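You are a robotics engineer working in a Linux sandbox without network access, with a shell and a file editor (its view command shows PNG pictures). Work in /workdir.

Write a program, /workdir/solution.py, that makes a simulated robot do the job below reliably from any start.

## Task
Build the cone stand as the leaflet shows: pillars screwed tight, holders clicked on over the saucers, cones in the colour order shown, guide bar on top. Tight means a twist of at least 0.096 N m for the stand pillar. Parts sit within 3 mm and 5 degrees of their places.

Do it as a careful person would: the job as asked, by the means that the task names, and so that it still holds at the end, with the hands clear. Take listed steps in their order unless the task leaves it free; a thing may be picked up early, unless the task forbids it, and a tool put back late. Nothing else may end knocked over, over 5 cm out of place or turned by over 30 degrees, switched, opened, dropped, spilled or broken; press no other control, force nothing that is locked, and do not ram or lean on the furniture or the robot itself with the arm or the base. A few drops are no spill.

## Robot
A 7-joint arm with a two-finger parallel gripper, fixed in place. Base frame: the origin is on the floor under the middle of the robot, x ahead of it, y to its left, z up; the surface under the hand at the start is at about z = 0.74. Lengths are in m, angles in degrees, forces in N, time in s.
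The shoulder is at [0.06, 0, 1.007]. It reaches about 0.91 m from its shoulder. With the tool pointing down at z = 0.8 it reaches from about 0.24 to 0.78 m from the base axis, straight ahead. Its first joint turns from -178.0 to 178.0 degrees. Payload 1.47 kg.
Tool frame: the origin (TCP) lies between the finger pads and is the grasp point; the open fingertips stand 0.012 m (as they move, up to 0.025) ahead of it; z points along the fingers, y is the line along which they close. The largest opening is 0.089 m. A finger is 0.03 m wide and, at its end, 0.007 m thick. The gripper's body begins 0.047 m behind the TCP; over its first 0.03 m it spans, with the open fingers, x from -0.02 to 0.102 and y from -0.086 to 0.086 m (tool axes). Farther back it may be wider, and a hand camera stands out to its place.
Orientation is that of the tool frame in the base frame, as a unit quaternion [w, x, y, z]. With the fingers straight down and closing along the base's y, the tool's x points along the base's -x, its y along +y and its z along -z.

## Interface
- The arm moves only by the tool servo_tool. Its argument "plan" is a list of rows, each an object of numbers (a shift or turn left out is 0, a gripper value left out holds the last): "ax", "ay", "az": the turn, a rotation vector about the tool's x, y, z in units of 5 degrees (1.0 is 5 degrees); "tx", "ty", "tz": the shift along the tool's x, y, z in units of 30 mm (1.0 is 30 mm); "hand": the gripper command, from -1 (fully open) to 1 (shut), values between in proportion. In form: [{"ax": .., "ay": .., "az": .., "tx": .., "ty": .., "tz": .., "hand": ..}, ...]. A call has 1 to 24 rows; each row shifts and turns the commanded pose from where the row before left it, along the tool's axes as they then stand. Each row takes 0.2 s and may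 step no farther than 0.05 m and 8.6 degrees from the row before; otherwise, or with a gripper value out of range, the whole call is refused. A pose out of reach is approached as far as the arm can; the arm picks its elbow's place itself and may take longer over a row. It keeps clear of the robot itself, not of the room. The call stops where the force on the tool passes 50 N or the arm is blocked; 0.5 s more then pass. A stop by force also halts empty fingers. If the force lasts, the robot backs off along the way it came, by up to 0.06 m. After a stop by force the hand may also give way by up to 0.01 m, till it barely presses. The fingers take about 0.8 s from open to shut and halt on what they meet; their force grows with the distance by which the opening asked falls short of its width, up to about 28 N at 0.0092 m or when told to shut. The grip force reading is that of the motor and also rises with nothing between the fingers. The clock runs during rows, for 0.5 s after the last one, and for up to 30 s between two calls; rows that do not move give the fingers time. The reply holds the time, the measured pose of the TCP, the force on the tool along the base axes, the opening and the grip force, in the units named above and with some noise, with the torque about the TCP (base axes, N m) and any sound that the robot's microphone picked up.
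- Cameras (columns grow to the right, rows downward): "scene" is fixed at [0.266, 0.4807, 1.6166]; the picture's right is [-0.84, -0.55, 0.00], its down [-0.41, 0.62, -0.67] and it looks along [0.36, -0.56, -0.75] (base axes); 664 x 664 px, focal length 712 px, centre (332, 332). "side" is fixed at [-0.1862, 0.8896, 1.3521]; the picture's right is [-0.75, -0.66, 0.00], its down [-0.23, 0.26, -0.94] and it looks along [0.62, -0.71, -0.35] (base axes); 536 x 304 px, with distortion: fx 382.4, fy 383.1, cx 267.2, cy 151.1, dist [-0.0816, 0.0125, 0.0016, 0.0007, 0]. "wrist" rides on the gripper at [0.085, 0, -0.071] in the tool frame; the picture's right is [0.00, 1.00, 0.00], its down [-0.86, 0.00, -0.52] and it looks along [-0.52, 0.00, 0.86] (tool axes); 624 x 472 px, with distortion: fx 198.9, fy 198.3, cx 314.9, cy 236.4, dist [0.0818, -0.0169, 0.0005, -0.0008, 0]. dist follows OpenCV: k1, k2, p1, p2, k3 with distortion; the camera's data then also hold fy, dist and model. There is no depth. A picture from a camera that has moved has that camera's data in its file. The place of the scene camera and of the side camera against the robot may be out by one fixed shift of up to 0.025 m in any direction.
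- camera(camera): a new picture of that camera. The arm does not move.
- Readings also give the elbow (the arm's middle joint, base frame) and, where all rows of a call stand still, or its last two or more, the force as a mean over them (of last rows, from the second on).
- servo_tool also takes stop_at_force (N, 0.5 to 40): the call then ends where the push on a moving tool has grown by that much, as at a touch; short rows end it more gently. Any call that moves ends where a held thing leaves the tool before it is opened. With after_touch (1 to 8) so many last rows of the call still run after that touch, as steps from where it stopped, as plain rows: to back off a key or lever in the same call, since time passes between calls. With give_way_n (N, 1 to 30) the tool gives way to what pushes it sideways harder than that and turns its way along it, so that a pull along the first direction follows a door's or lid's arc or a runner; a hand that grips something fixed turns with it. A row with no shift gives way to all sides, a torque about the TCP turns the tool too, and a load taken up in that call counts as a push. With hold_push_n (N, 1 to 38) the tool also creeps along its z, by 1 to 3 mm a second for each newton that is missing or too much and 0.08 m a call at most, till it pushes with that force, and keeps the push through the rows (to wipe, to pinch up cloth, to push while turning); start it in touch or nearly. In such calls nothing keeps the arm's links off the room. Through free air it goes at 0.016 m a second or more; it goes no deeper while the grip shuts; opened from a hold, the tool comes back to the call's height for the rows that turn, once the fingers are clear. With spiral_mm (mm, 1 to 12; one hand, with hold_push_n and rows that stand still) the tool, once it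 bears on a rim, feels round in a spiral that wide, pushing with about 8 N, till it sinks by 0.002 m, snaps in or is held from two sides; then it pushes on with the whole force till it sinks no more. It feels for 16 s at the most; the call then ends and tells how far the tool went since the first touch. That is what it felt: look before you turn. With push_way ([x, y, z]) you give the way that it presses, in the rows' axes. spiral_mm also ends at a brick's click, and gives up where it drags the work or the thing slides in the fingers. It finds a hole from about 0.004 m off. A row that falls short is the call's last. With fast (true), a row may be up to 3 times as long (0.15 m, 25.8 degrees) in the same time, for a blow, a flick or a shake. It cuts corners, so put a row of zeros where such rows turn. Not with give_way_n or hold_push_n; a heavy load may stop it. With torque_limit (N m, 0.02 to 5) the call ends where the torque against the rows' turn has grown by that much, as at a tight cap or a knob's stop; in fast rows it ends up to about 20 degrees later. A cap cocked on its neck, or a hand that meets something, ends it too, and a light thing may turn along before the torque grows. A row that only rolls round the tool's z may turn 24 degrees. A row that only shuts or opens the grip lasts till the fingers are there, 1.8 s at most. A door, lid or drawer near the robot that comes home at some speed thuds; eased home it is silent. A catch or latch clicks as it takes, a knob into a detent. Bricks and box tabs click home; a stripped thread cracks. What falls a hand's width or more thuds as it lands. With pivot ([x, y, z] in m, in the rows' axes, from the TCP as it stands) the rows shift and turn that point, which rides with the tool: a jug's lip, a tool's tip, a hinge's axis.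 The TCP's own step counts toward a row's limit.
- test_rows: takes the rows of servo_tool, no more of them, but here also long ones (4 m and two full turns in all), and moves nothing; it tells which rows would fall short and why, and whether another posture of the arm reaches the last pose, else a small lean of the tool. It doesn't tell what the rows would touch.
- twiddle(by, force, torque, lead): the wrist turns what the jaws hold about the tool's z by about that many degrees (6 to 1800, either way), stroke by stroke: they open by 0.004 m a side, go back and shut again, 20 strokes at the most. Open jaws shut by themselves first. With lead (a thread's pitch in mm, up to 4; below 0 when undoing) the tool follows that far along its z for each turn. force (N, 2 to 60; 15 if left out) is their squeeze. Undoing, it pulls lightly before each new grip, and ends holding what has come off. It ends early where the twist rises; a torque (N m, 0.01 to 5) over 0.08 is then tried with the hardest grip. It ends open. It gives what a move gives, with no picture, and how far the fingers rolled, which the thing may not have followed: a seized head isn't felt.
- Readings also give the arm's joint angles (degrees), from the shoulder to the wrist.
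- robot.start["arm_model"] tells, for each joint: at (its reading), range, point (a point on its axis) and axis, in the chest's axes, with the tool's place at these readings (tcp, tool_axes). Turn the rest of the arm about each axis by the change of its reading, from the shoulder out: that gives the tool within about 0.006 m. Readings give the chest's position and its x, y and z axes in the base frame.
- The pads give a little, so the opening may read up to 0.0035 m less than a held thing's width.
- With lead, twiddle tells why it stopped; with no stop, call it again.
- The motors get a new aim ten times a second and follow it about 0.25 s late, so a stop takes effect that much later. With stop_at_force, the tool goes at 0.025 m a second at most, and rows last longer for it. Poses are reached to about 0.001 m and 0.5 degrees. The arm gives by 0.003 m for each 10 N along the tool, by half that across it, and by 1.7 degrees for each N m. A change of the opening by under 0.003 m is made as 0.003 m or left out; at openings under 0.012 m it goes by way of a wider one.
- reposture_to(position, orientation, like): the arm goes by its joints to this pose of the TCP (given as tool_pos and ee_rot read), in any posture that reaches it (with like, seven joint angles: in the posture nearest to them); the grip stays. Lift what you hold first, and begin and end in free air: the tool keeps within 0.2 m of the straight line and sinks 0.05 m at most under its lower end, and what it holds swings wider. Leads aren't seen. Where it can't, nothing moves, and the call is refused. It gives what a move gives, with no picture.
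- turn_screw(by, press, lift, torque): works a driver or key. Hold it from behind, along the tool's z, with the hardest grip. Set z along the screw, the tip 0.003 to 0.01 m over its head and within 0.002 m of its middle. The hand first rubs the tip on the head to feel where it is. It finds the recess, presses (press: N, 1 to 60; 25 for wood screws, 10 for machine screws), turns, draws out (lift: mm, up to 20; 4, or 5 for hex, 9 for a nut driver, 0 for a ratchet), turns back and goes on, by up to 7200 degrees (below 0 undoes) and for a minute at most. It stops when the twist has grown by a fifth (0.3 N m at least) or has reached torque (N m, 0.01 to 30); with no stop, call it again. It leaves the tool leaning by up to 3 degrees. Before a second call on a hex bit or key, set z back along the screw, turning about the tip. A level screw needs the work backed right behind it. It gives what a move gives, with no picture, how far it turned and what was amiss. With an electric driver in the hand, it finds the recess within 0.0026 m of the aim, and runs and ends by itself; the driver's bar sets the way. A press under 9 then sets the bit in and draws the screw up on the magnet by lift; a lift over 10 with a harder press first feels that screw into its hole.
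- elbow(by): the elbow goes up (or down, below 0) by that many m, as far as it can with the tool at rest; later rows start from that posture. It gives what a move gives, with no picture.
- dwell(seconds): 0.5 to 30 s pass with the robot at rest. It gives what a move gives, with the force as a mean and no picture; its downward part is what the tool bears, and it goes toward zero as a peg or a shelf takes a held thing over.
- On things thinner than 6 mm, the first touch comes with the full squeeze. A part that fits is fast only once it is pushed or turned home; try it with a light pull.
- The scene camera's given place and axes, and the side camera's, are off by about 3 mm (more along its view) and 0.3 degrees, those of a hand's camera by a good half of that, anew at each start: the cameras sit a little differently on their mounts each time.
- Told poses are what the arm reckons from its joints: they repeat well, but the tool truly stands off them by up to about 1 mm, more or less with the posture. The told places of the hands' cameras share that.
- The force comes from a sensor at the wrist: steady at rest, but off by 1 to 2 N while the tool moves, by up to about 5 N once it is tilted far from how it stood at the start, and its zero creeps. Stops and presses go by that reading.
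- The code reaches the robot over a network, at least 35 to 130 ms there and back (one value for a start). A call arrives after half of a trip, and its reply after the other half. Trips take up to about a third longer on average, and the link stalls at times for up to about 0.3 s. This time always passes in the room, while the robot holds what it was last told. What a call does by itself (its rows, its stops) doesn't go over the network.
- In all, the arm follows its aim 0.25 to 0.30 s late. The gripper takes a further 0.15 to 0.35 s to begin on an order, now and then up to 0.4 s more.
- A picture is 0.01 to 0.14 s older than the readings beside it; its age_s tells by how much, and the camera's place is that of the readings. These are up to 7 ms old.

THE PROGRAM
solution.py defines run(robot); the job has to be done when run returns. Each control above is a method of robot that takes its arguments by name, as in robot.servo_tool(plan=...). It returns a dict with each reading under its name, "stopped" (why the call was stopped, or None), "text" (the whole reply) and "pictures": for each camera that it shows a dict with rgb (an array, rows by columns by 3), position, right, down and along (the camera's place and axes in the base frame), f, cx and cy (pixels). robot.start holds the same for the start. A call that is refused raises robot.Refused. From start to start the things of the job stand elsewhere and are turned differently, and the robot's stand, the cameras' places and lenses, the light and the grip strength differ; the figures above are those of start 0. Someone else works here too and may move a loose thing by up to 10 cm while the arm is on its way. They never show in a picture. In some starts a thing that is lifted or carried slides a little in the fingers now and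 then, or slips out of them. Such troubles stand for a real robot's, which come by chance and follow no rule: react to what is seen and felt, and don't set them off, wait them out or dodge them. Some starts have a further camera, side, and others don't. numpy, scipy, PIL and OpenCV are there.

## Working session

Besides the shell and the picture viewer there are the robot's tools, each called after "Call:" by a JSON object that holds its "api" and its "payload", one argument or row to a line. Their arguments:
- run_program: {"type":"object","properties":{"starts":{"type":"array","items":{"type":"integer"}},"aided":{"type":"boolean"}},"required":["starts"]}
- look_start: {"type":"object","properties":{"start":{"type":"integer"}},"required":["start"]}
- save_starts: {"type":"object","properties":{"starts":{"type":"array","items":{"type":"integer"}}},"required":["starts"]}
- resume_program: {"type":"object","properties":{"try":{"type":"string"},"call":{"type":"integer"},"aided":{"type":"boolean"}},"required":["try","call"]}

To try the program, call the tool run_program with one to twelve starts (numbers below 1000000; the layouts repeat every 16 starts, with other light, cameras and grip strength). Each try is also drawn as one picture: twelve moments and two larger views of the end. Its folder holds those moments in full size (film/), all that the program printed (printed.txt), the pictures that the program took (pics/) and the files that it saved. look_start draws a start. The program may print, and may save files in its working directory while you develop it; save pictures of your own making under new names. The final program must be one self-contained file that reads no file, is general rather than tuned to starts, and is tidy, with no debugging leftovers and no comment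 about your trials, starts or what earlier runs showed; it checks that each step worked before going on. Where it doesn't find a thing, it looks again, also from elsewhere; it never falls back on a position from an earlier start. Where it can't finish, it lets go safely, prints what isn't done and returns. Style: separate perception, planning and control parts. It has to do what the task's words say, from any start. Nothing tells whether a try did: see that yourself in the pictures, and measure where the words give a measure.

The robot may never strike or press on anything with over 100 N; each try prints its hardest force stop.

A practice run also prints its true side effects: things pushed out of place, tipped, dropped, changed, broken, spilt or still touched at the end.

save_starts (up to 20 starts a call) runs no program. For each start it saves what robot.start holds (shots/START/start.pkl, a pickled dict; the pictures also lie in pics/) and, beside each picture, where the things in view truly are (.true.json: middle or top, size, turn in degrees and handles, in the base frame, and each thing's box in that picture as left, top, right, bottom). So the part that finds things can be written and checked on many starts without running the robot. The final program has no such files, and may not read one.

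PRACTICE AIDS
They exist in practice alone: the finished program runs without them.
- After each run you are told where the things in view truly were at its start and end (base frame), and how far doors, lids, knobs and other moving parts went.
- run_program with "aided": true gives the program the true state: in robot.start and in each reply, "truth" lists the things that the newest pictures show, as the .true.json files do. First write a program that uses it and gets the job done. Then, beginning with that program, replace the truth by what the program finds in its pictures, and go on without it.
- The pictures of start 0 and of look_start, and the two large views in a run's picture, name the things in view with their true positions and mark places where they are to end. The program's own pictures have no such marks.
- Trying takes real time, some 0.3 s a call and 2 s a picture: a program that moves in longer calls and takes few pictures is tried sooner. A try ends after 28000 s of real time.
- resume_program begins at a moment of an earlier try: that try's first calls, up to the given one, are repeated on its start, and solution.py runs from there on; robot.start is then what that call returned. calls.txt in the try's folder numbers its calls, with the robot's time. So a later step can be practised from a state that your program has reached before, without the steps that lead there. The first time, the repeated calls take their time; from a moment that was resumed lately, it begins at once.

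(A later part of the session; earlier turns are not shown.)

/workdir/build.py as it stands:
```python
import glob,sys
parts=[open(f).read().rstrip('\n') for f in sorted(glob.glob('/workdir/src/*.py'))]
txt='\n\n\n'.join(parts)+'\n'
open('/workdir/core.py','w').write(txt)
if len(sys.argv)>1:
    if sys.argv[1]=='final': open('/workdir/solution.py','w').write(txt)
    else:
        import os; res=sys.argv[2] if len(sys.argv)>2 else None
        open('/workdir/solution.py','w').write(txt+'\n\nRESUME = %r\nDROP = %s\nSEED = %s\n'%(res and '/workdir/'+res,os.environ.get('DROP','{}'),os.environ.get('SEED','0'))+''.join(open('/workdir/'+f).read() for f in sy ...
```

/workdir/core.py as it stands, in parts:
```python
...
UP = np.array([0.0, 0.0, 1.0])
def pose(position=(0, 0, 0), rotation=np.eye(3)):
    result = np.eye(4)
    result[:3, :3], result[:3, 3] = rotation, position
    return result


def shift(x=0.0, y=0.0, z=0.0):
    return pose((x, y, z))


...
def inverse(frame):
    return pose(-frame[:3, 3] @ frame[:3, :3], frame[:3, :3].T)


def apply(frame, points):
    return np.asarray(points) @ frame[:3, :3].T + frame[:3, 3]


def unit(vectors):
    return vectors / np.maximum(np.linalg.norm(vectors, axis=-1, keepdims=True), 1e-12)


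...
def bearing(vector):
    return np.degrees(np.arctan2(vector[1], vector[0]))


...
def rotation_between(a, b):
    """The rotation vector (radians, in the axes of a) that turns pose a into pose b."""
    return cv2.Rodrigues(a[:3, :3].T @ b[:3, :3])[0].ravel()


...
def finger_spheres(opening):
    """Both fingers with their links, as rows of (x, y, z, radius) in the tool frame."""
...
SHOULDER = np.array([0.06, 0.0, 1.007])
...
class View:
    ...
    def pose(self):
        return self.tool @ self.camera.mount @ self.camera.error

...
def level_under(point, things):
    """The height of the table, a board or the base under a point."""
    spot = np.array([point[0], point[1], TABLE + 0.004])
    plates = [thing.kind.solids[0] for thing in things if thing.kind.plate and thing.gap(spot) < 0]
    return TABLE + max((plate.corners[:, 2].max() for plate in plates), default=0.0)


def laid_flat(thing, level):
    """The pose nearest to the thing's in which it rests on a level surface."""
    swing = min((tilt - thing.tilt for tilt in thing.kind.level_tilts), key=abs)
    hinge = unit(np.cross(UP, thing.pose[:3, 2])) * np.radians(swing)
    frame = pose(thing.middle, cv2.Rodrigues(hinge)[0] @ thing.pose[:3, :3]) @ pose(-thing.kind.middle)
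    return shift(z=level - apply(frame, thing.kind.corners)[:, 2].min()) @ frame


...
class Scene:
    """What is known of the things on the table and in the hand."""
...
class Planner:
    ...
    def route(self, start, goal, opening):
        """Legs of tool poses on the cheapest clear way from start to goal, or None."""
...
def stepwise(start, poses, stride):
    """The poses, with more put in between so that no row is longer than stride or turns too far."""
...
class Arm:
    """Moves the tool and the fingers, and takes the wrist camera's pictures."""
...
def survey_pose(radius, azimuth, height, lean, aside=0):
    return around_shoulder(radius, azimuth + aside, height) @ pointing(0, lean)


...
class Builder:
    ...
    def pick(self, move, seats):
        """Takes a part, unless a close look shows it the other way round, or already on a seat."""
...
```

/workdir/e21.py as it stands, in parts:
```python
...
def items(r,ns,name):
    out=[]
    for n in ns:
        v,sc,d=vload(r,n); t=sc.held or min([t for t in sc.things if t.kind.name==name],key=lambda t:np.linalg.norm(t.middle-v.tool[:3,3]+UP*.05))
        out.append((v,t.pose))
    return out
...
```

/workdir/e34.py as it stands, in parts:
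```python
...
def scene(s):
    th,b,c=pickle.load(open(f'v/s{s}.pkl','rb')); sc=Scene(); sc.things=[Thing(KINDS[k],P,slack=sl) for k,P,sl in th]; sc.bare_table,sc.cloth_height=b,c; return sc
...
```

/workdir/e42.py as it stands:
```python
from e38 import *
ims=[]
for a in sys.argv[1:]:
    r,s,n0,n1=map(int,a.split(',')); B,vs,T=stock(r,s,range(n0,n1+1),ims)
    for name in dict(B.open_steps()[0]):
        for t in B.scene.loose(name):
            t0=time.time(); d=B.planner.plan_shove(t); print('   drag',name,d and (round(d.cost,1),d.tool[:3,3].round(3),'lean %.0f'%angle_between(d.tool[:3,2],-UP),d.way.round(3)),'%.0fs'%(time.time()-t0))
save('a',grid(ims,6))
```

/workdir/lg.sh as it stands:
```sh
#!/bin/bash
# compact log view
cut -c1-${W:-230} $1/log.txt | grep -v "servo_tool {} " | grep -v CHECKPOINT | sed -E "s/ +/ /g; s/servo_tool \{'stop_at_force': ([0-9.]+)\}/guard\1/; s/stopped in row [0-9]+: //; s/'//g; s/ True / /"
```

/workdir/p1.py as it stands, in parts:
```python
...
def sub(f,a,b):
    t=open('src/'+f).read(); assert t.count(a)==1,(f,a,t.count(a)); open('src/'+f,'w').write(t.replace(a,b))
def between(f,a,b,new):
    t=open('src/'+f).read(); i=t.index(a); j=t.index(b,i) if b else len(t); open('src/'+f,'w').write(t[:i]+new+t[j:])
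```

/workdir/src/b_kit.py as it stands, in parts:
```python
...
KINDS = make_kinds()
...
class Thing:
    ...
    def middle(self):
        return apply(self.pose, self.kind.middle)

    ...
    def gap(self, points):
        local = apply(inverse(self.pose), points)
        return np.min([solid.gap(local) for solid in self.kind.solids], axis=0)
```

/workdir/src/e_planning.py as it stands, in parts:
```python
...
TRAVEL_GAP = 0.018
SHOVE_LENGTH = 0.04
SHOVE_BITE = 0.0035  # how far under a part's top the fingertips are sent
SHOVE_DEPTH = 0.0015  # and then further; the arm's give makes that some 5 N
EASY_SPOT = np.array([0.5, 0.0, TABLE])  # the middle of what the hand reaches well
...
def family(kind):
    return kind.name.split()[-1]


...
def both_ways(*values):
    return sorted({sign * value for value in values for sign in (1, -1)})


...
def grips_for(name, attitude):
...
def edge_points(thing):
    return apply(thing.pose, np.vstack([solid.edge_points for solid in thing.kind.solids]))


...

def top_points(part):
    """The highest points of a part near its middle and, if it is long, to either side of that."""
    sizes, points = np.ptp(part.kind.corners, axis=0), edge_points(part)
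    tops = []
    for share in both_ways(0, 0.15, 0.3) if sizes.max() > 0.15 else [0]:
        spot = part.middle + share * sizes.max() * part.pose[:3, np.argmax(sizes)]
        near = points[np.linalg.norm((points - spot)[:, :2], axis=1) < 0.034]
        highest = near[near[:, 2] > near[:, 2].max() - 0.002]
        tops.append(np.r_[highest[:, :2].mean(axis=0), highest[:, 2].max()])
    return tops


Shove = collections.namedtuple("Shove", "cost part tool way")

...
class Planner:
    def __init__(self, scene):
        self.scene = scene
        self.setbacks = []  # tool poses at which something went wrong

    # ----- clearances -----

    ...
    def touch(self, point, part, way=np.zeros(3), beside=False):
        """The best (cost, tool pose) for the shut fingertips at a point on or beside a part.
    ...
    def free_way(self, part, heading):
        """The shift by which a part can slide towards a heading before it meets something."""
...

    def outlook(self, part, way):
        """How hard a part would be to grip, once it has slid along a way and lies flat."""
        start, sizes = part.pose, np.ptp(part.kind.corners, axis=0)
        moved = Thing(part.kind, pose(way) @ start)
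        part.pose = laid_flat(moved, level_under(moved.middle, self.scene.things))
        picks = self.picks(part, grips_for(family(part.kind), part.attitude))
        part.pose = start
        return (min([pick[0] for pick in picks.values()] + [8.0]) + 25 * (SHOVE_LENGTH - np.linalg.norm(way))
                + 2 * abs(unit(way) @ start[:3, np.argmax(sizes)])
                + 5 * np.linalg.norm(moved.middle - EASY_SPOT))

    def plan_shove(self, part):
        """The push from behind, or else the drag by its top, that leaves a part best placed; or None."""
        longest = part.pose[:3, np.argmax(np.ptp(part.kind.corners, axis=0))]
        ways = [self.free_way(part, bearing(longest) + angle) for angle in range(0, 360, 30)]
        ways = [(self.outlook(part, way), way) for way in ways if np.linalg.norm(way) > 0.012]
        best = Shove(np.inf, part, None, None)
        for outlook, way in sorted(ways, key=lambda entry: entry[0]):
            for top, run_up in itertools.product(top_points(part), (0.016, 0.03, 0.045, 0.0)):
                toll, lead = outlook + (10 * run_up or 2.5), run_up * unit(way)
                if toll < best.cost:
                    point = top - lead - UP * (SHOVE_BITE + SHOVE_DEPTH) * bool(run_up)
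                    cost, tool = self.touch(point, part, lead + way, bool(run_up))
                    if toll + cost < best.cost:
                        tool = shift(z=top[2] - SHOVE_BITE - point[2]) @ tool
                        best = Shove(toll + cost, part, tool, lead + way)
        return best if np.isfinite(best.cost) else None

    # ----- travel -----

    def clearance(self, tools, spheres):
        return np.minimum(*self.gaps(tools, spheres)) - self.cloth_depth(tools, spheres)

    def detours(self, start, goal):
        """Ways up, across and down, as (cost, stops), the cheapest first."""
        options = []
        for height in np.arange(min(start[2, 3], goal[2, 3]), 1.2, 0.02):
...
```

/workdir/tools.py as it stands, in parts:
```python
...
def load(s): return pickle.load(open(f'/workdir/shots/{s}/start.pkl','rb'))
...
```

Call:
{"api": "resume_program", "payload": {
  "try": "028_start4",
  "call": 94,
  "aided": true
}}

```text
start 4: the program ran to its end; ended at 600 s after 121 calls; force stops 0; side effects: stand pillar1 is still touched; picture: runs/032_start4/film.png
truly, at the start (base frame, m): cone stand base middle [0.671, 0.009, 0.774], turned -86.0 degrees; cone saucer middle [0.506, 0.194, 0.754], turned -98.0 degrees; overlocker cone middle [0.744, 0.378, 0.799], turned 120.0 degrees; cone saucer middle [0.617, 0.25, 0.755], turned 90.0 degrees; overlocker cone middle [0.389, 0.284, 0.763], turned 94.0 degrees; cone saucer middle [0.712, 0.25, 0.755], turned 90.0 degrees; overlocker cone middle [0.623, 0.386, 0.799], turned -103.0 degrees; thread guide bar middle [0.617, -0.355, 0.761], turned 0.0 degrees; stand pillar middle [0.637, -0.285, 0.839], turned 90.0 degrees; stand pillar middle [0.717, -0.285, 0.839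], turned 90.0 degrees; cone holder middle [0.507, -0.144, 0.755], turned -16.0 degrees; cone holder middle [0.588, -0.286, 0.764], turned -51.0 degrees; cone holder middle [0.677, -0.223, 0.764], turned 28.0 degrees; cone parts board middle [0.617, 0.3, 0.744], turned -90.0 degrees
truly, at the end (base frame, m): cone stand base middle [0.671, 0.009, 0.774], turned -86.0 degrees; cone saucer middle [0.506, 0.194, 0.754], turned -98.0 degrees; overlocker cone middle [0.744, 0.378, 0.799], turned 120.0 degrees; cone saucer middle [0.617, 0.25, 0.755], turned 90.0 degrees; overlocker cone middle [0.389, 0.284, 0.763], turned 94.0 degrees; cone saucer middle [0.712, 0.25, 0.755], turned 90.0 degrees; overlocker cone middle [0.623, 0.386, 0.799], turned -103.0 degrees; thread guide bar middle [0.611, -0.368, 0.761], turned -4.0 degrees; stand pillar middle [0.666, 0.137, 0.846], turned 114.0 degrees; stand pillar middle [0.75, -0.074, 0.749], turned -173.0 degrees; cone holder middle [0.507, -0.144, 0.755], turned -16.0 degrees; cone holder middle [0.585, -0.299, 0.764], turned -112.0 degrees; cone holder middle [0.68, -0.242, 0.764], turned 12.0 degrees; cone stand leaflet middle [0.871, 0.009, 0.873], turned -89.0 degrees; pillar parts board middle [0.616, -0.294, 0.749], turned -94.0 degrees; cone parts board middle [0.617, 0.3, 0.744], turned -90.0 degrees
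94 T no part for the next step is found within reach
116 T no part for the next step is found within reach
137 T no part for the next step is found within reach
155 T no part for the next step is found within reach
175 T no part for the next step is found within reach
195 T no part for the next step is found within reach
215 T no part for the next step is found within reach
RuntimeError: stuck
end 215 {}
```

```bash
cd /workdir; for d in 031_start14 032_start4; do W=130 ./lg.sh runs/$d | grep -E "DRAG|(bar|pillar) m.*\]$|guard15" | head -22; done; python e42.py 32,4,29,34 | cut -c1-200
```

```text
 714 1481.5 bar m0.50 err [-0.2 -0.3 0.4] tilt 53/126 yaw 0.1 [ 0.491 -0.027 0.75 ]
 722 1509.0 DRAG [ 0.496 -0.116 0.785] [-0.04 -0.004 0. ]
 723 1512.0 guard15.0 [0.4574, -0.1197, 0.784] F [0.6, 0.6, 2.3] w 0.0 J2 9 J3 -4 J7 118 
 736 1534.7 bar m0.39 err [-0.7 -0.4 0.3] tilt 90/90 yaw 0.1 [ 0.464 -0.03 0.75 ]
 742 1557.9 DRAG [ 0.435 -0.075 0.781] [0.05 0.002 0. ]
 743 1561.2 guard15.0 [0.4847, -0.0737, 0.7792] F [-0.3, 0.3, -0.4] w 0.0 J2 13 J3 -11 J7 77 
 756 1582.7 bar m0.36 err [-0.7 -0.3 -0. ] tilt 0/180 yaw 0.4 [ 0.479 -0.029 0.744]
 763 1609.2 DRAG [ 0.481 -0.074 0.772] [-0.04 -0.002 0. ]
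 764 1612.0 guard15.0 [0.4432, -0.0758, 0.7722] F [1.2, 0.4, 3.0] w 0.0 J2 8 J3 5 J7 -100 
 778 1635.9 bar m0.30 err [-0.6 -0.1 0. ] tilt 0/180 yaw -0.1 [ 0.445 -0.032 0.744]
 803 1689.1 bar m0.33 err [-0.8 0.2 0. ] tilt 0/180 yaw -0.5 [ 0.38 -0.028 0.744]
 108 314.8 pillar m0.48 err [-0.5 -0.8 0.8] tilt 90/90 [ 0.76 -0.085 0.749]
 115 342.8 DRAG [ 0.755 -0.028 0.78 ] [-0. 0.04 0. ]
 116 345.6 guard15.0 [0.755, 0.013, 0.7802] F [-0.1, 0.6, 3.4] w 0.0 J2 59 J3 -2 J7 60 
 129 367.9 pillar m0.42 err [-0.2 -1.4 0.7] tilt 90/90 [ 0.76 -0.045 0.749]
 135 394.1 DRAG [0.752 0.06 0.779] [ 0.001 -0.085 0. ]
 136 399.2 guard15.0 [0.753, -0.0221, 0.7765] F [-0.4, 2.3, 0.3] w 0.0 J2 65 J3 19 J7 -119 
 137 400.0 guard15.0 [0.7532, -0.0262, 0.7777] F [-0.7, 1.8, 0.3] w 0.0 J2 65 J3 18 J7 -119 
 151 425.7 pillar m0.17 err [-10.8 64.9 0.5] tilt 90/90 [ 0.758 -0.045 0.748]
 168 471.4 pillar m0.44 err [-1.3 -1.3 1.3] tilt 90/90 [ 0.768 -0.111 0.749]
 174 495.9 DRAG [ 0.764 -0.057 0.78 ] [-0.015 -0. 0. ]
 175 497.5 guard15.0 [0.7492, -0.0567, 0.7802] F [1.9, 0.6, 3.3] w 0.0 J2 59 J3 15 J7 -118 
 189 522.2 pillar m0.51 err [-0.4 -1.5 0.8] tilt 90/90 [ 0.762 -0.11 0.749]
 194 543.7 DRAG [ 0.756 -0.06 0.78 ] [-0.004 0.04 0. ]
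 195 546.5 guard15.0 [0.7533, -0.0227, 0.7805] F [0.9, -1.6, 3.3] w 0.0 J2 60 J3 20 J7 -54 
 209 570.8 pillar m0.57 err [-0.6 -0.5 0.8] tilt 90/90 [ 0.759 -0.074 0.749]
 214 597.9 DRAG [ 0.76 -0.075 0.78 ] [-0.015 -0.002 0. ]
 215 599.5 guard15.0 [0.7455, -0.0768, 0.7817] F [1.2, 1.1, 4.2] w 0.0 J2 57 J3 4 J7 85 
32 4 range(29, 35) 14s missing []
    pillar [ 0.762 -0.11   0.749] m0.51 [-0.4 -1.5  0.8] tilt 90/90 plan None 0s
   drag pillar (np.float64(14.1), array([ 0.757, -0.061,  0.778]), 'lean 0', array([-0.004,  0.04 ,  0.   ])) 3s
```

View /workdir/v/a.png

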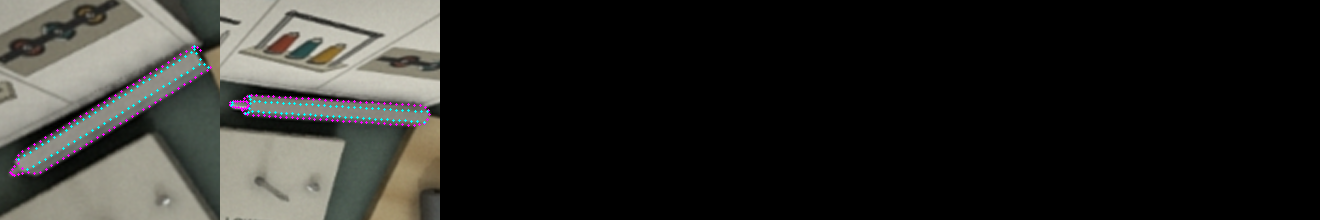

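```bash
cd /workdir && cat > p2.py <<'E'
from p1 import *
between('e_planning.py','    def outlook(self','    # ----- travel -----','''    def outlook(self, part, way):
        """How hard a part would be to grip, once it has slid along a way."""
        start, others = part.pose, [thing for thing in self.scene.things if thing is not part]
        part.pose = pose(way) @ start
        part.pose = laid_flat(part, level_under(part.middle, others))
        picks = self.picks(part, grips_for(family(part.kind), part.attitude))
        spots = np.array(along_middle(part))
        walls = [solid.gap(apply(inverse(other.pose), spots)) for other in others
                 for solid in other.kind.solids if apply(other.pose, solid.corners)[:, 2].max() > spots[0, 2]]
        cost = 5 * np.linalg.norm(part.middle - EASY_SPOT) - 150 * min(np.min(walls, axis=0).max(), 0.05)
        part.pose = start
        return cost + min([pick[0] for pick in picks.values()] + [8.0])

    def plan_shove(self, part):
        """The push from behind, or else the drag by its top, that leaves a part best placed; or None."""
        ways = [share * self.free_way(part, bearing(long_axis(part)) + angle)
                for angle in SHOVE_ANGLES for share in (1.0, 0.5)]
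        ways = [(self.outlook(part, way) + abs(way @ long_axis(part)) / np.linalg.norm(way) / 2, way)
                for way in ways if np.linalg.norm(way) > 0.007]
        best, tips = Shove(np.inf, part, None, None), finger_spheres(0.0)
        for outlook, way in sorted(ways, key=lambda entry: entry[0]):
            for top, run_up in itertools.product(top_points(part), (0.016, 0.03, 0.045, 0.0)):
                toll, lead = outlook + (10 * run_up or 1.5), run_up * unit(way)
                if toll < best.cost:
                    point = top - lead - UP * (SHOVE_BITE + SHOVE_DEPTH) * bool(run_up)
                    cost, tool = self.touch(point, part, lead + way, bool(run_up))
                    if toll + cost < best.cost:
                        slack = np.clip((part.gap(apply(tool, tips[:, :3])) - tips[:, 3]).min(), 0, run_up)
                        tool = shift(z=top[2] - SHOVE_BITE - point[2]) @ tool
                        best = Shove(toll + cost, part, tool, way + slack * unit(way))
        return best if np.isfinite(best.cost) else None

''')
between('e_planning.py','def top_points(part):','Shove = collections','''def long_axis(part):
    return part.pose[:3, np.argmax(np.ptp(part.kind.corners, axis=0))]


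def along_middle(part):
    """A part's middle and, if it is long, some points to either side of that."""
    shares = both_ways(0, 0.3, 0.6) if part.kind.radius > 0.08 else [0]
    return [part.middle + share * part.kind.radius * long_axis(part) for share in shares]


def top_points(part):
    """The highest points of a part, along its middle."""
    points, tops = edge_points(part), []
    for spot in along_middle(part):
        near = points[np.linalg.norm((points - spot)[:, :2], axis=1) < 0.034]
        highest = near[near[:, 2] > near[:, 2].max() - 0.002]
        tops.append(np.r_[highest[:, :2].mean(axis=0), highest[:, 2].max()])
    return tops


''')
sub('e_planning.py','''SHOVE_LENGTH = 0.04
''','''SHOVE_LENGTH = 0.05
SHOVE_ANGLES = [side + angle for side in (0, 180) for angle in (-10, 0, 10, 30, 60, 90, 120, 150)]
''')
E
python p2.py; python e42.py 28,4,19,24 32,4,8,13 32,4,29,34 28,0,136,141 28,14,165,170 30,14,8,13 2>&1 | cut -c1-200;  python build.py dev.py runs/028_start4/c0094.pkl,runs/028_start0/c0547.pkl,runs/028_start14/c0701.pkl,runs/028_start1/c0280.pkl
```

```text
28 4 range(19, 25) 12s missing []
    pillar [ 0.76  -0.085  0.749] m0.43 [-0.4 -1.2  0.6] tilt 90/90 plan None 0s
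   drag pillar (np.float64(9.6), array([ 0.755, -0.029,  0.778]), 'lean 0', array([-0.007, -0.   ,  0.   ])) 6s
32 4 range(8, 14) 12s missing []
    pillar [ 0.76  -0.045  0.749] m0.42 [-0.2 -1.4  0.7] tilt 90/90 plan None 0s
   drag pillar (np.float64(9.1), array([0.756, 0.011, 0.778]), 'lean 0', array([-0.013,  0.007,  0.   ])) 10s
32 4 range(29, 35) 12s missing []
    pillar [ 0.762 -0.11   0.749] m0.51 [-0.4 -1.5  0.8] tilt 90/90 plan None 0s
   drag pillar (np.float64(8.2), array([ 0.757, -0.061,  0.778]), 'lean 0', array([-0.005,  0.05 ,  0.   ])) 7s
28 0 range(136, 142) 7s missing []
    bar [ 0.512 -0.359  0.759] m0.46 [-0.   0.   0.2] tilt 90/90 plan None 0s
   drag bar (np.float64(2.5), array([ 0.43 , -0.407,  0.79 ]), 'lean 0', array([-0.003,  0.073,  0.   ])) 8s
28 14 range(165, 171) 8s missing []
    bar [ 0.491 -0.027  0.75 ] m0.45 [-0.1 -0.1  0.3] tilt 53/126 plan None 0s
   drag bar (np.float64(3.8), array([ 0.496, -0.115,  0.781]), 'lean 0', array([-0.05 , -0.004,  0.   ])) 6s
30 14 range(8, 14) 7s missing []
    bar [ 0.465 -0.03   0.751] m0.40 [-0.1 -0.5  0.7] tilt 90/90 plan None 0s
   drag bar (np.float64(2.2), array([ 0.482, -0.073,  0.781]), 'lean 0', array([-0.029, -0.001,  0.   ])) 21s
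```

```bash
cd /workdir && cat > p2.py <<'E'
from p1 import *
sub('e_planning.py','''        part.pose = start
        return cost +''','''        cost += sum(2 * np.exp(-np.sum(np.square((part.middle - place) / 0.03))) for place in self.stuck_at)
        part.pose = start
        return cost +''')
sub('e_planning.py','''leaves a part best placed; or None."""
''','''leaves a part best placed; or None."""
        self.stuck_at.append(part.middle)
''')
sub('e_planning.py','''went wrong
''','''went wrong
        self.stuck_at = []  # places at which a part could not be gripped
''')
E
python p2.py; python e42.py 28,4,19,24 32,4,8,13 2>&1 | cut -c1-200;  python build.py dev.py runs/028_start4/c0094.pkl,runs/028_start0/c0547.pkl,runs/028_start14/c0701.pkl,runs/028_start1/c0280.pkl
```

```text
28 4 range(19, 25) 12s missing []
    pillar [ 0.76  -0.085  0.749] m0.43 [-0.4 -1.2  0.6] tilt 90/90 plan None 0s
   drag pillar (np.float64(9.9), array([ 0.755, -0.029,  0.778]), 'lean 0', array([-0.009,  0.049,  0.   ])) 4s
32 4 range(8, 14) 11s missing []
    pillar [ 0.76  -0.045  0.749] m0.42 [-0.2 -1.4  0.7] tilt 90/90 plan None 0s
   drag pillar (np.float64(10.0), array([0.756, 0.011, 0.778]), 'lean 0', array([-0.009,  0.049,  0.   ])) 8s
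```

Call:
{"api": "resume_program", "payload": {
  "try": "028_start4",
  "call": 94,
  "aided": true
}}

```text
start 4: the program ran to its end; ended at 640 s after 126 calls; force stops 0; side effects: stand pillar1 is still touched; picture: runs/033_start4/film.png
truly, at the start (base frame, m): cone stand base middle [0.671, 0.009, 0.774], turned -86.0 degrees; cone saucer middle [0.506, 0.194, 0.754], turned -98.0 degrees; overlocker cone middle [0.744, 0.378, 0.799], turned 120.0 degrees; cone saucer middle [0.617, 0.25, 0.755], turned 90.0 degrees; overlocker cone middle [0.389, 0.284, 0.763], turned 94.0 degrees; cone saucer middle [0.712, 0.25, 0.755], turned 90.0 degrees; overlocker cone middle [0.623, 0.386, 0.799], turned -103.0 degrees; thread guide bar middle [0.617, -0.355, 0.761], turned 0.0 degrees; stand pillar middle [0.637, -0.285, 0.839], turned 90.0 degrees; stand pillar middle [0.717, -0.285, 0.839], turned 90.0 degrees; cone holder middle [0.507, -0.144, 0.755], turned -16.0 degrees; cone holder middle [0.588, -0.286, 0.764], turned -51.0 degrees; cone holder middle [0.677, -0.223, 0.764], turned 28.0 degrees; cone parts board middle [0.617, 0.3, 0.744], turned -90.0 degrees
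truly, at the end (base frame, m): cone stand base middle [0.671, 0.009, 0.774], turned -86.0 degrees; cone saucer middle [0.506, 0.194, 0.754], turned -98.0 degrees; overlocker cone middle [0.744, 0.378, 0.799], turned 120.0 degrees; cone saucer middle [0.617, 0.25, 0.755], turned 90.0 degrees; overlocker cone middle [0.389, 0.284, 0.763], turned 94.0 degrees; cone saucer middle [0.712, 0.25, 0.755], turned 90.0 degrees; overlocker cone middle [0.623, 0.386, 0.799], turned -103.0 degrees; thread guide bar middle [0.617, -0.355, 0.761], turned 0.0 degrees; stand pillar middle [0.666, 0.137, 0.846], turned 114.0 degrees; stand pillar middle [0.745, 0.034, 0.748], turned -178.0 degrees; cone holder middle [0.507, -0.144, 0.755], turned -16.0 degrees; cone holder middle [0.586, -0.288, 0.764], turned -113.0 degrees; cone holder middle [0.677, -0.225, 0.764], turned -21.0 degrees; cone stand leaflet middle [0.864, 0.011, 0.873], turned -90.0 degrees; cone parts board middle [0.617, 0.3, 0.744], turned -90.0 degrees; pillar parts board middle [0.617, -0.28, 0.749], turned -90.0 degrees
94 T no part for the next step is found within reach
114 T no part for the next step is found within reach
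135 T no part for the next step is found within reach
156 T no part for the next step is found within reach
176 T no part for the next step is found within reach
198 T no part for the next step is found within reach
220 T no part for the next step is found within reach
RuntimeError: stuck
end 220 {}
```

Call:
{"api": "resume_program", "payload": {
  "try": "028_start1",
  "call": 280,
  "aided": true
}}

```text
start 1: the program ran to its end; ended at 799 s after 29 calls; force stops 0; side effects: none; picture: runs/034_start1/film.png
truly, at the start (base frame, m): cone stand base middle [0.625, -0.085, 0.774], turned 91.0 degrees; cone saucer middle [0.469, 0.21, 0.755], turned -62.0 degrees; overlocker cone middle [0.704, 0.279, 0.799], turned 50.0 degrees; cone saucer middle [0.575, 0.147, 0.755], turned 91.0 degrees; overlocker cone middle [0.413, 0.362, 0.763], turned 43.0 degrees; cone saucer middle [0.69, 0.146, 0.755], turned -60.0 degrees; overlocker cone middle [0.555, 0.254, 0.799], turned 173.0 degrees; thread guide bar middle [0.617, -0.455, 0.761], turned 0.0 degrees; stand pillar middle [0.637, -0.385, 0.839], turned 90.0 degrees; stand pillar middle [0.717, -0.385, 0.839], turned 90.0 degrees; cone holder middle [0.67, -0.328, 0.764], turned -124.0 degrees; cone holder middle [0.517, -0.242, 0.755], turned 60.0 degrees; cone holder middle [0.564, -0.367, 0.764], turned 120.0 degrees; pillar parts board middle [0.617, -0.38, 0.749], turned -90.0 degrees
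truly, at the end (base frame, m): cone stand base middle [0.625, -0.084, 0.774], turned 91.0 degrees; cone saucer middle [0.619, -0.009, 0.762], turned 17.0 degrees; overlocker cone middle [0.704, 0.279, 0.799], turned 50.0 degrees; cone saucer middle [0.62, -0.159, 0.762], turned -16.0 degrees; overlocker cone middle [0.413, 0.362, 0.763], turned 43.0 degrees; cone saucer middle [0.62, -0.084, 0.762], turned -114.0 degrees; overlocker cone middle [0.555, 0.254, 0.799], turned 173.0 degrees; thread guide bar middle [0.617, -0.455, 0.761], turned 0.0 degrees; stand pillar middle [0.622, -0.212, 0.846], turned 141.0 degrees; stand pillar middle [0.618, 0.044, 0.846], turned 96.0 degrees; cone holder middle [0.621, -0.159, 0.785], turned 148.0 degrees; cone holder middle [0.517, -0.242, 0.755], turned 60.0 degrees; cone holder middle [0.347, -0.325, 0.765], turned -108.0 degrees; pillar parts board middle [0.617, -0.38, 0.749], turned -90.0 degrees
293 T out of reach
295 T out of reach
304 T out of reach
Stopped: it found no way there; nothing moved. Not mounted: holder, holder, red cone, teal cone, yellow cone, bar.
end 308 {}
```

```bash
cd /workdir; awk '$1>=289' runs/034_start1/joints.txt | cut -c1-130; W=130 ./lg.sh runs/033_start4 | grep -E "DRAG|(bar|pillar) m.*\]$" | head -22
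```

```text
289 servo_tool [0.5571, -0.3578, 0.7794] [-9.6, 35.9, -24.2, 112.7, -126.1, 19.3, 158.9]
290 servo_tool [0.5574, -0.3578, 0.8194] [-6.7, 30.8, -28.4, 114.5, -120.5, 16.3, 151.5]
291 camera None None
292 servo_tool [0.3709, -0.3286, 0.8129] [-20.3, 52.6, -59.1, 102.5, -111.2, -74.2, 175.5]
293 servo_tool [0.3564, -0.3307, 0.8117] [-19.6, 69.5, -71.7, 98.5, -98.8, -94.7, 175.3]
294 servo_tool [0.3554, -0.3293, 0.827] [-18.7, 67.7, -72.9, 99.5, -99.9, -95.2, 175.3]
295 servo_tool [0.4, -0.2494, 1.1143] [-20.3, 24.2, -28.9, 63.4, -166.4, -95.1, 175.3]
296 servo_tool [0.3995, -0.2481, 1.1137] [-20.1, 24.0, -29.0, 63.8, -166.5, -94.9, 175.4]
297 servo_tool [0.3994, -0.2482, 1.1149] [-20.1, 24.1, -29.0, 63.5, -166.4, -95.2, 175.3]
298 servo_tool [0.3996, -0.2482, 1.1155] [-20.1, 23.5, -29.1, 64.2, -166.3, -94.5, 175.3]
299 servo_tool [0.3996, -0.2485, 1.1176] [-20.2, 23.6, -29.1, 63.6, -166.2, -94.9, 175.3]
300 servo_tool [0.3994, -0.2478, 1.1189] [-19.8, 23.1, -29.2, 64.0, -166.4, -94.5, 175.4]
301 servo_tool [0.3992, -0.248, 1.1197] [-19.9, 23.2, -29.2, 63.8, -166.4, -94.7, 175.4]
302 servo_tool [0.3977, -0.2475, 1.1225] [-19.6, 22.6, -29.4, 64.1, -166.7, -94.5, 175.5]
303 servo_tool [0.3979, -0.2473, 1.1266] [-19.4, 22.4, -29.5, 63.5, -166.8, -94.7, 175.6]
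304 servo_tool [0.3612, -0.2869, 0.9179] [18.9, 106.2, -124.4, 116.5, -101.5, -94.6, 175.3]
305 servo_tool [0.3588, -0.2866, 0.8912] [20.3, 109.4, -121.8, 119.2, -98.4, -94.1, 175.3]
306 servo_tool [0.3588, -0.2866, 0.8913] [20.3, 109.4, -121.8, 119.2, -98.4, -94.1, 175.3]
307 servo_tool [0.3591, -0.286, 0.9517] [21.3, 95.9, -122.6, 113.9, -109.5, -89.5, 175.2]
308 servo_tool [0.3588, -0.2857, 0.9999] [19.5, 89.3, -125.8, 108.4, -114.7, -90.9, 175.1]
 108 314.7 pillar m0.48 err [-1.5 -0.7 1.2] tilt 90/90 [ 0.758 -0.085 0.749]
 113 339.6 DRAG [ 0.757 -0.027 0.78 ] [-0.009 0.049 0. ]
 127 365.6 pillar m0.61 err [-0.2 -1.2 0.8] tilt 90/90 [ 0.752 -0.038 0.749]
 134 392.9 DRAG [0.753 0.012 0.78 ] [-0.009 0.049 0. ]
 149 421.1 pillar m0.54 err [-0. -0.8 0.8] tilt 90/90 [0.745 0.01 0.749]
 155 451.8 DRAG [0.745 0.036 0.78 ] [-0.001 0.05 0. ]
 170 479.3 pillar m0.54 err [-0.2 -1.2 0.9] tilt 90/90 [0.744 0.058 0.749]
 175 508.5 DRAG [0.742 0.107 0.78 ] [-0.002 0.05 0. ]
 190 536.9 pillar m0.61 err [ 0.2 -1.2 0.7] tilt 90/90 [0.742 0.104 0.749]
 197 573.6 DRAG [0.742 0.128 0.78 ] [ 0.001 -0.025 0. ]
 212 601.0 pillar m0.55 err [ 0.1 -0.7 0.8] tilt 90/90 [0.743 0.08 0.749]
 219 636.6 DRAG [0.74 0.13 0.78] [ 0.002 -0.05 0. ]
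```

```bash
cd /workdir && cat > dev_probe.py <<'E'
_follow = Arm.follow
def _tested(s, poses, stride=0.04, **o):
    if len(poses) > 6:
        pts = [poses[int(k)] for k in np.linspace(0, len(poses) - 1, min(len(poses), 24))]
        t0 = _time.time(); r = s.robot.r.test_rows(plan=list(map(row_between, [s.tool] + pts, pts)))
        print(len(poses), '%.1fs' % (_time.time() - t0), {k: v for k, v in r.items() if k not in ('truth', 'pictures')})
        if _ST.get('seen'): raise RuntimeError('probe')
        _ST['seen'] = 1
    return _follow(s, poses, stride, **o)
Arm.follow = _tested
E
python build.py dev.py,dev_probe.py runs/028_start1/c0280.pkl
```

```text
(no output)
```

Call:
{"api": "resume_program", "payload": {
  "try": "028_start1",
  "call": 280,
  "aided": true
}}

```text
start 1: the program ran to its end; ended at 769 s after 13 calls; force stops 0; side effects: stand holder2 is still touched; picture: runs/035_start1/film.png
truly, at the start (base frame, m): cone stand base middle [0.625, -0.085, 0.774], turned 91.0 degrees; cone saucer middle [0.469, 0.21, 0.755], turned -62.0 degrees; overlocker cone middle [0.704, 0.279, 0.799], turned 50.0 degrees; cone saucer middle [0.575, 0.147, 0.755], turned 91.0 degrees; overlocker cone middle [0.413, 0.362, 0.763], turned 43.0 degrees; cone saucer middle [0.69, 0.146, 0.755], turned -60.0 degrees; overlocker cone middle [0.555, 0.254, 0.799], turned 173.0 degrees; thread guide bar middle [0.617, -0.455, 0.761], turned 0.0 degrees; stand pillar middle [0.637, -0.385, 0.839], turned 90.0 degrees; stand pillar middle [0.717, -0.385, 0.839], turned 90.0 degrees; cone holder middle [0.67, -0.328, 0.764], turned -124.0 degrees; cone holder middle [0.517, -0.242, 0.755], turned 60.0 degrees; cone holder middle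 [0.564, -0.367, 0.764], turned 120.0 degrees; pillar parts board middle [0.617, -0.38, 0.749], turned -90.0 degrees
truly, at the end (base frame, m): cone stand base middle [0.625, -0.084, 0.774], turned 91.0 degrees; cone saucer middle [0.619, -0.009, 0.762], turned 17.0 degrees; overlocker cone middle [0.704, 0.279, 0.799], turned 50.0 degrees; cone saucer middle [0.62, -0.159, 0.762], turned -16.0 degrees; overlocker cone middle [0.413, 0.362, 0.763], turned 43.0 degrees; cone saucer middle [0.62, -0.084, 0.762], turned -114.0 degrees; overlocker cone middle [0.555, 0.254, 0.799], turned 173.0 degrees; thread guide bar middle [0.617, -0.455, 0.761], turned 0.0 degrees; stand pillar middle [0.622, -0.212, 0.846], turned 141.0 degrees; stand pillar middle [0.618, 0.044, 0.846], turned 96.0 degrees; cone holder middle [0.621, -0.159, 0.785], turned 148.0 degrees; cone holder middle [0.517, -0.242, 0.755], turned 60.0 degrees; cone holder middle [0.562, -0.368, 0.804], turned -180.0 degrees; pillar parts board middle [0.617, -0.38, 0.749], turned -90.0 degrees; cone stand leaflet middle [0.862, -0.089, 0.873], turned -90.0 degrees
27 0.2s {'stopped': None, 'text': 'every row is in reach', 'every row is in reach': ''}
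30 0.7s {'stopped': None, 'text': 'every row is in reach', 'every row is in reach': ''}
RuntimeError: probe
end 291 {}
```

```bash
cd /workdir && cat > e44.py <<'E'
from dv import *
M=load(0)['arm_model']
def fk(q,full=False):
    T=np.eye(4); Js=[]
    for a,p,at,x in zip(M['axis'],M['point'],M['at'],q):
        a=unit(np.array(a,float)); p=np.array(p)+(0,0,1.007); Js.append((T[:3,:3]@a,apply(T,p)))
        T=T@pose(p)@pose(rotation=cv2.Rodrigues(a*np.radians(x-at))[0])@pose(-p)
    E=T@pose(np.array(M['tcp'])+(0,0,1.007),np.array(M['tool_axes']).T)
    return (E,Js) if full else E
def jac(q):
    E,Js=fk(q,True); return E,np.array([np.r_[np.cross(a,E[:3,3]-p),a] for a,p in Js]).T
def ik(q,goal,n=30,W=np.ones(7)):
    q=np.array(q,float); R=np.array(M['range'])
    for _ in range(n):
        E,J=jac(q); e=np.r_[goal[:3,3]-E[:3,3],E[:3,:3]@rotation_between(E,goal)]
        d=W*(J.T@np.linalg.solve((J*W)@J.T+1e-4*np.eye(6),e)); d*=min(1,.2/np.abs(d).max()); q=np.clip(q+np.degrees(d),R[:,0],R[:,1])
    return q
def dev(a,b):
    P=np.array([fk(a+(b-a)*s)[:3,3] for s in np.linspace(0,1,30)]); u=P[-1]-P[0]; t=((P-P[0])@u/(u@u+1e-9)).clip(0,1)
    return np.linalg.norm(P-P[0]-t[:,None]*u,axis=1).max().round(2),(min(P[0,2],P[-1,2])-P[:,2].min()).round(2)
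if __name__=='__main__':
  for a in ([-19.4, 22.4, -29.5, 63.5, -166.8, -94.7, 175.6],[-81,42,87,81,137,-95,-144],[-19.6, 69.5, -71.7, 98.5, -98.8, -94.7, 175.3]):
    a=np.array(a,float); E=fk(a); print(E[:3,3].round(2),E[:3,2].round(2)); az=bearing(E[:3,3]-SHOULDER)
    for r,z,lean in ((.42,1.14,0),(.55,1.14,0),(.55,1.15,40),(.6,1.15,60),(.7,1.15,60),(.7,1.2,80),(.8,1.2,80),(.6,1.3,80)):
        g=survey_pose(r,az,z,lean); b=ik([az,-10,0,110,0,50,0],g); print('  ',r,z,lean,b.round(),dev(a,b))
E
python e44.py
```

```text
[ 0.4  -0.25  1.13] [ 0.05  0.   -1.  ]
   0.42 1.14 0 [-36. -10.   0.  99.   0.  91.  -0.] (np.float64(0.37), np.float64(0.0))
   0.55 1.14 0 [-36.  19.   0.  64.   0.  97.   0.] (np.float64(0.33), np.float64(0.0))
   0.55 1.15 40 [-36. -14.  -0. 119.  -0.  35.   0.] (np.float64(0.24), np.float64(0.0))
   0.6 1.15 60 [-36.  -8.   0. 127.  -0.   1.   0.] (np.float64(0.23), np.float64(0.01))
   0.7 1.15 60 [-36.  11.  -0. 105.  -0.   4.   0.] (np.float64(0.23), np.float64(0.01))
   0.7 1.2 80 [-36.  12.  -0. 110.  -0. -22.   0.] (np.float64(0.23), np.float64(0.01))
   0.8 1.2 80 [-36.  32.  -0.  81.  -0. -13.   0.] (np.float64(0.24), np.float64(0.01))
   0.6 1.3 80 [-36. -11.   0. 120.  -0.  -9.   0.] (np.float64(0.2), np.float64(0.0))
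[ 0.4  -0.24  1.06] [-0.01 -0.02 -1.  ]
   0.42 1.14 0 [-35. -10.   0.  99.   0.  91.  -0.] (np.float64(0.33), np.float64(0.01))
   0.55 1.14 0 [-35.  19.   0.  64.   0.  97.   0.] (np.float64(0.27), np.float64(0.02))
   0.55 1.15 40 [-35. -14.  -0. 119.  -0.  35.   0.] (np.float64(0.16), np.float64(0.01))
   0.6 1.15 60 [-35.  -8.   0. 127.  -0.   1.   0.] (np.float64(0.09), np.float64(0.02))
   0.7 1.15 60 [-35.  11.  -0. 105.  -0.   4.   0.] (np.float64(0.09), np.float64(0.02))
   0.7 1.2 80 [-35.  12.  -0. 110.  -0. -22.   0.] (np.float64(0.12), np.float64(0.02))
   0.8 1.2 80 [-35.  32.  -0.  81.  -0. -13.   0.] (np.float64(0.15), np.float64(0.03))
   0.6 1.3 80 [-35. -11.   0. 120.  -0.  -9.   0.] (np.float64(0.12), np.float64(0.01))
[ 0.36 -0.33  0.81] [ 0.31  0.32 -0.89]
   0.42 1.14 0 [-48. -10.   0.  99.   0.  91.  -0.] (np.float64(0.33), np.float64(0.0))
   0.55 1.14 0 [-48.  19.   0.  64.   0.  97.   0.] (np.float64(0.3), np.float64(0.02))
   0.55 1.15 40 [-48. -14.  -0. 119.  -0.  35.   0.] (np.float64(0.19), np.float64(0.0))
   0.6 1.15 60 [-48.  -8.   0. 127.  -0.   1.   0.] (np.float64(0.13), np.float64(0.0))
   0.7 1.15 60 [-48.  11.  -0. 105.  -0.   4.   0.] (np.float64(0.12), np.float64(0.0))
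   0.7 1.2 80 [-48.  12.  -0. 110.  -0. -22.   0.] (np.float64(0.11), np.float64(0.0))
   0.8 1.2 80 [-48.  32.  -0.  81.  -0. -13.   0.] (np.float64(0.13), np.float64(0.01))
   0.6 1.3 80 [-48. -11.   0. 120.  -0.  -9.   0.] (np.float64(0.15), np.float64(0.0))/workdir/e44.py:16: RuntimeWarning: divide by zero encountered in scalar divide
  d=W*(J.T@np.linalg.solve((J*W)@J.T+1e-4*np.eye(6),e)); d*=min(1,.2/np.abs(d).max()); q=np.clip(q+np.degrees(d),R[:,0],R[:,1])
```

```bash
cd /workdir && cat > e45.py <<'E'
from e44 import *
from e34 import builder
import ast,re
def joints(d):
    o={}
    for l in open(d+'/joints.txt'):
        m=re.match(r'(\d+) (\w+) (\[.*?\]) (\[.*\])',l)
        if m: o[int(m[1])]=(m[2],np.array(ast.literal_eval(m[3])),np.array(ast.literal_eval(m[4])))
    return o
def ck(d,n):
    c=pickle.load(open(f'{d}/c{n:04d}.pkl','rb')); sc=Scene(); sc.things=[Thing(KINDS[k],P,slack=sl,seat=se) for k,P,sl,se,h in c['things']]; sc.bare_table,sc.cloth_height=c['bare'],c['cloth']; return sc
if __name__=='__main__':
  for d,n,a,b in (('runs/028_start1',280,281,283),('runs/028_start14',None,438,439),('runs/026_start8',None,157,158)):
    J=joints(d)
    if n is None: n=max(int(f[-8:-4]) for f in glob.glob(d+'/c0*.pkl') if int(f[-8:-4])<=b)
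    a=max(k for k in J if k<=a); sc=ck(d,n); pl=Planner(sc)
    legs=pl.route(fk(J[a][2]),fk(J[b][2]),.05)
    print(d,J[a][2].round(),'->',J[b][2].round())
    if legs is None: continue
    for W in (np.ones(7),np.array([1,1,1,1,3,3,3.]),np.array([1,1,1,1,.4,.4,.4])):
        q=J[a][2]
        for p in stepwise(fk(q),[p for l in legs for p in l],.01): q=ik(q,p,3,W)
        print('   ',W[4],q.round())
E
python e45.py 2>&1 | grep -v Warn
```

```text
runs/028_start1 [ -1.  26. -18.  94.   9.  63.  84.] -> [  -3.   22.  -34.  118. -105.   14.  132.]
    1.0 [  -2.   22.  -35.  118. -105.   14.  132.]
    3.0 [  -7.   21.  -29.  118. -105.   15.  131.]
    0.4 [  10.   26.  -49.  117. -105.    8.  136.]
runs/028_start14 [-43.  23.  10.  87.  -6.  53.   3.] -> [ -98.   37.   75.  127.   74.    3. -122.]
    1.0 [ -90.   27.   64.  126.   86.   13. -128.]
    3.0 [ -54.   14.   23.  126.   95.   28. -127.]
    0.4 [-104.   47.   75.  136.    4.   -6.  -64.]
runs/026_start8 [-10.  23. -19. 122. -56.  17. -88.] -> [-119.   14.   63.  145.   58.   35. -161.]
    1.0 [-134.   28.   77.  147.   39.   25. -147.]
    3.0 [ -58.    7.    1.  144.   69.   45. -167.]
    0.4 [-142.   48.   77.  149.  -11.   19. -111.]
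```

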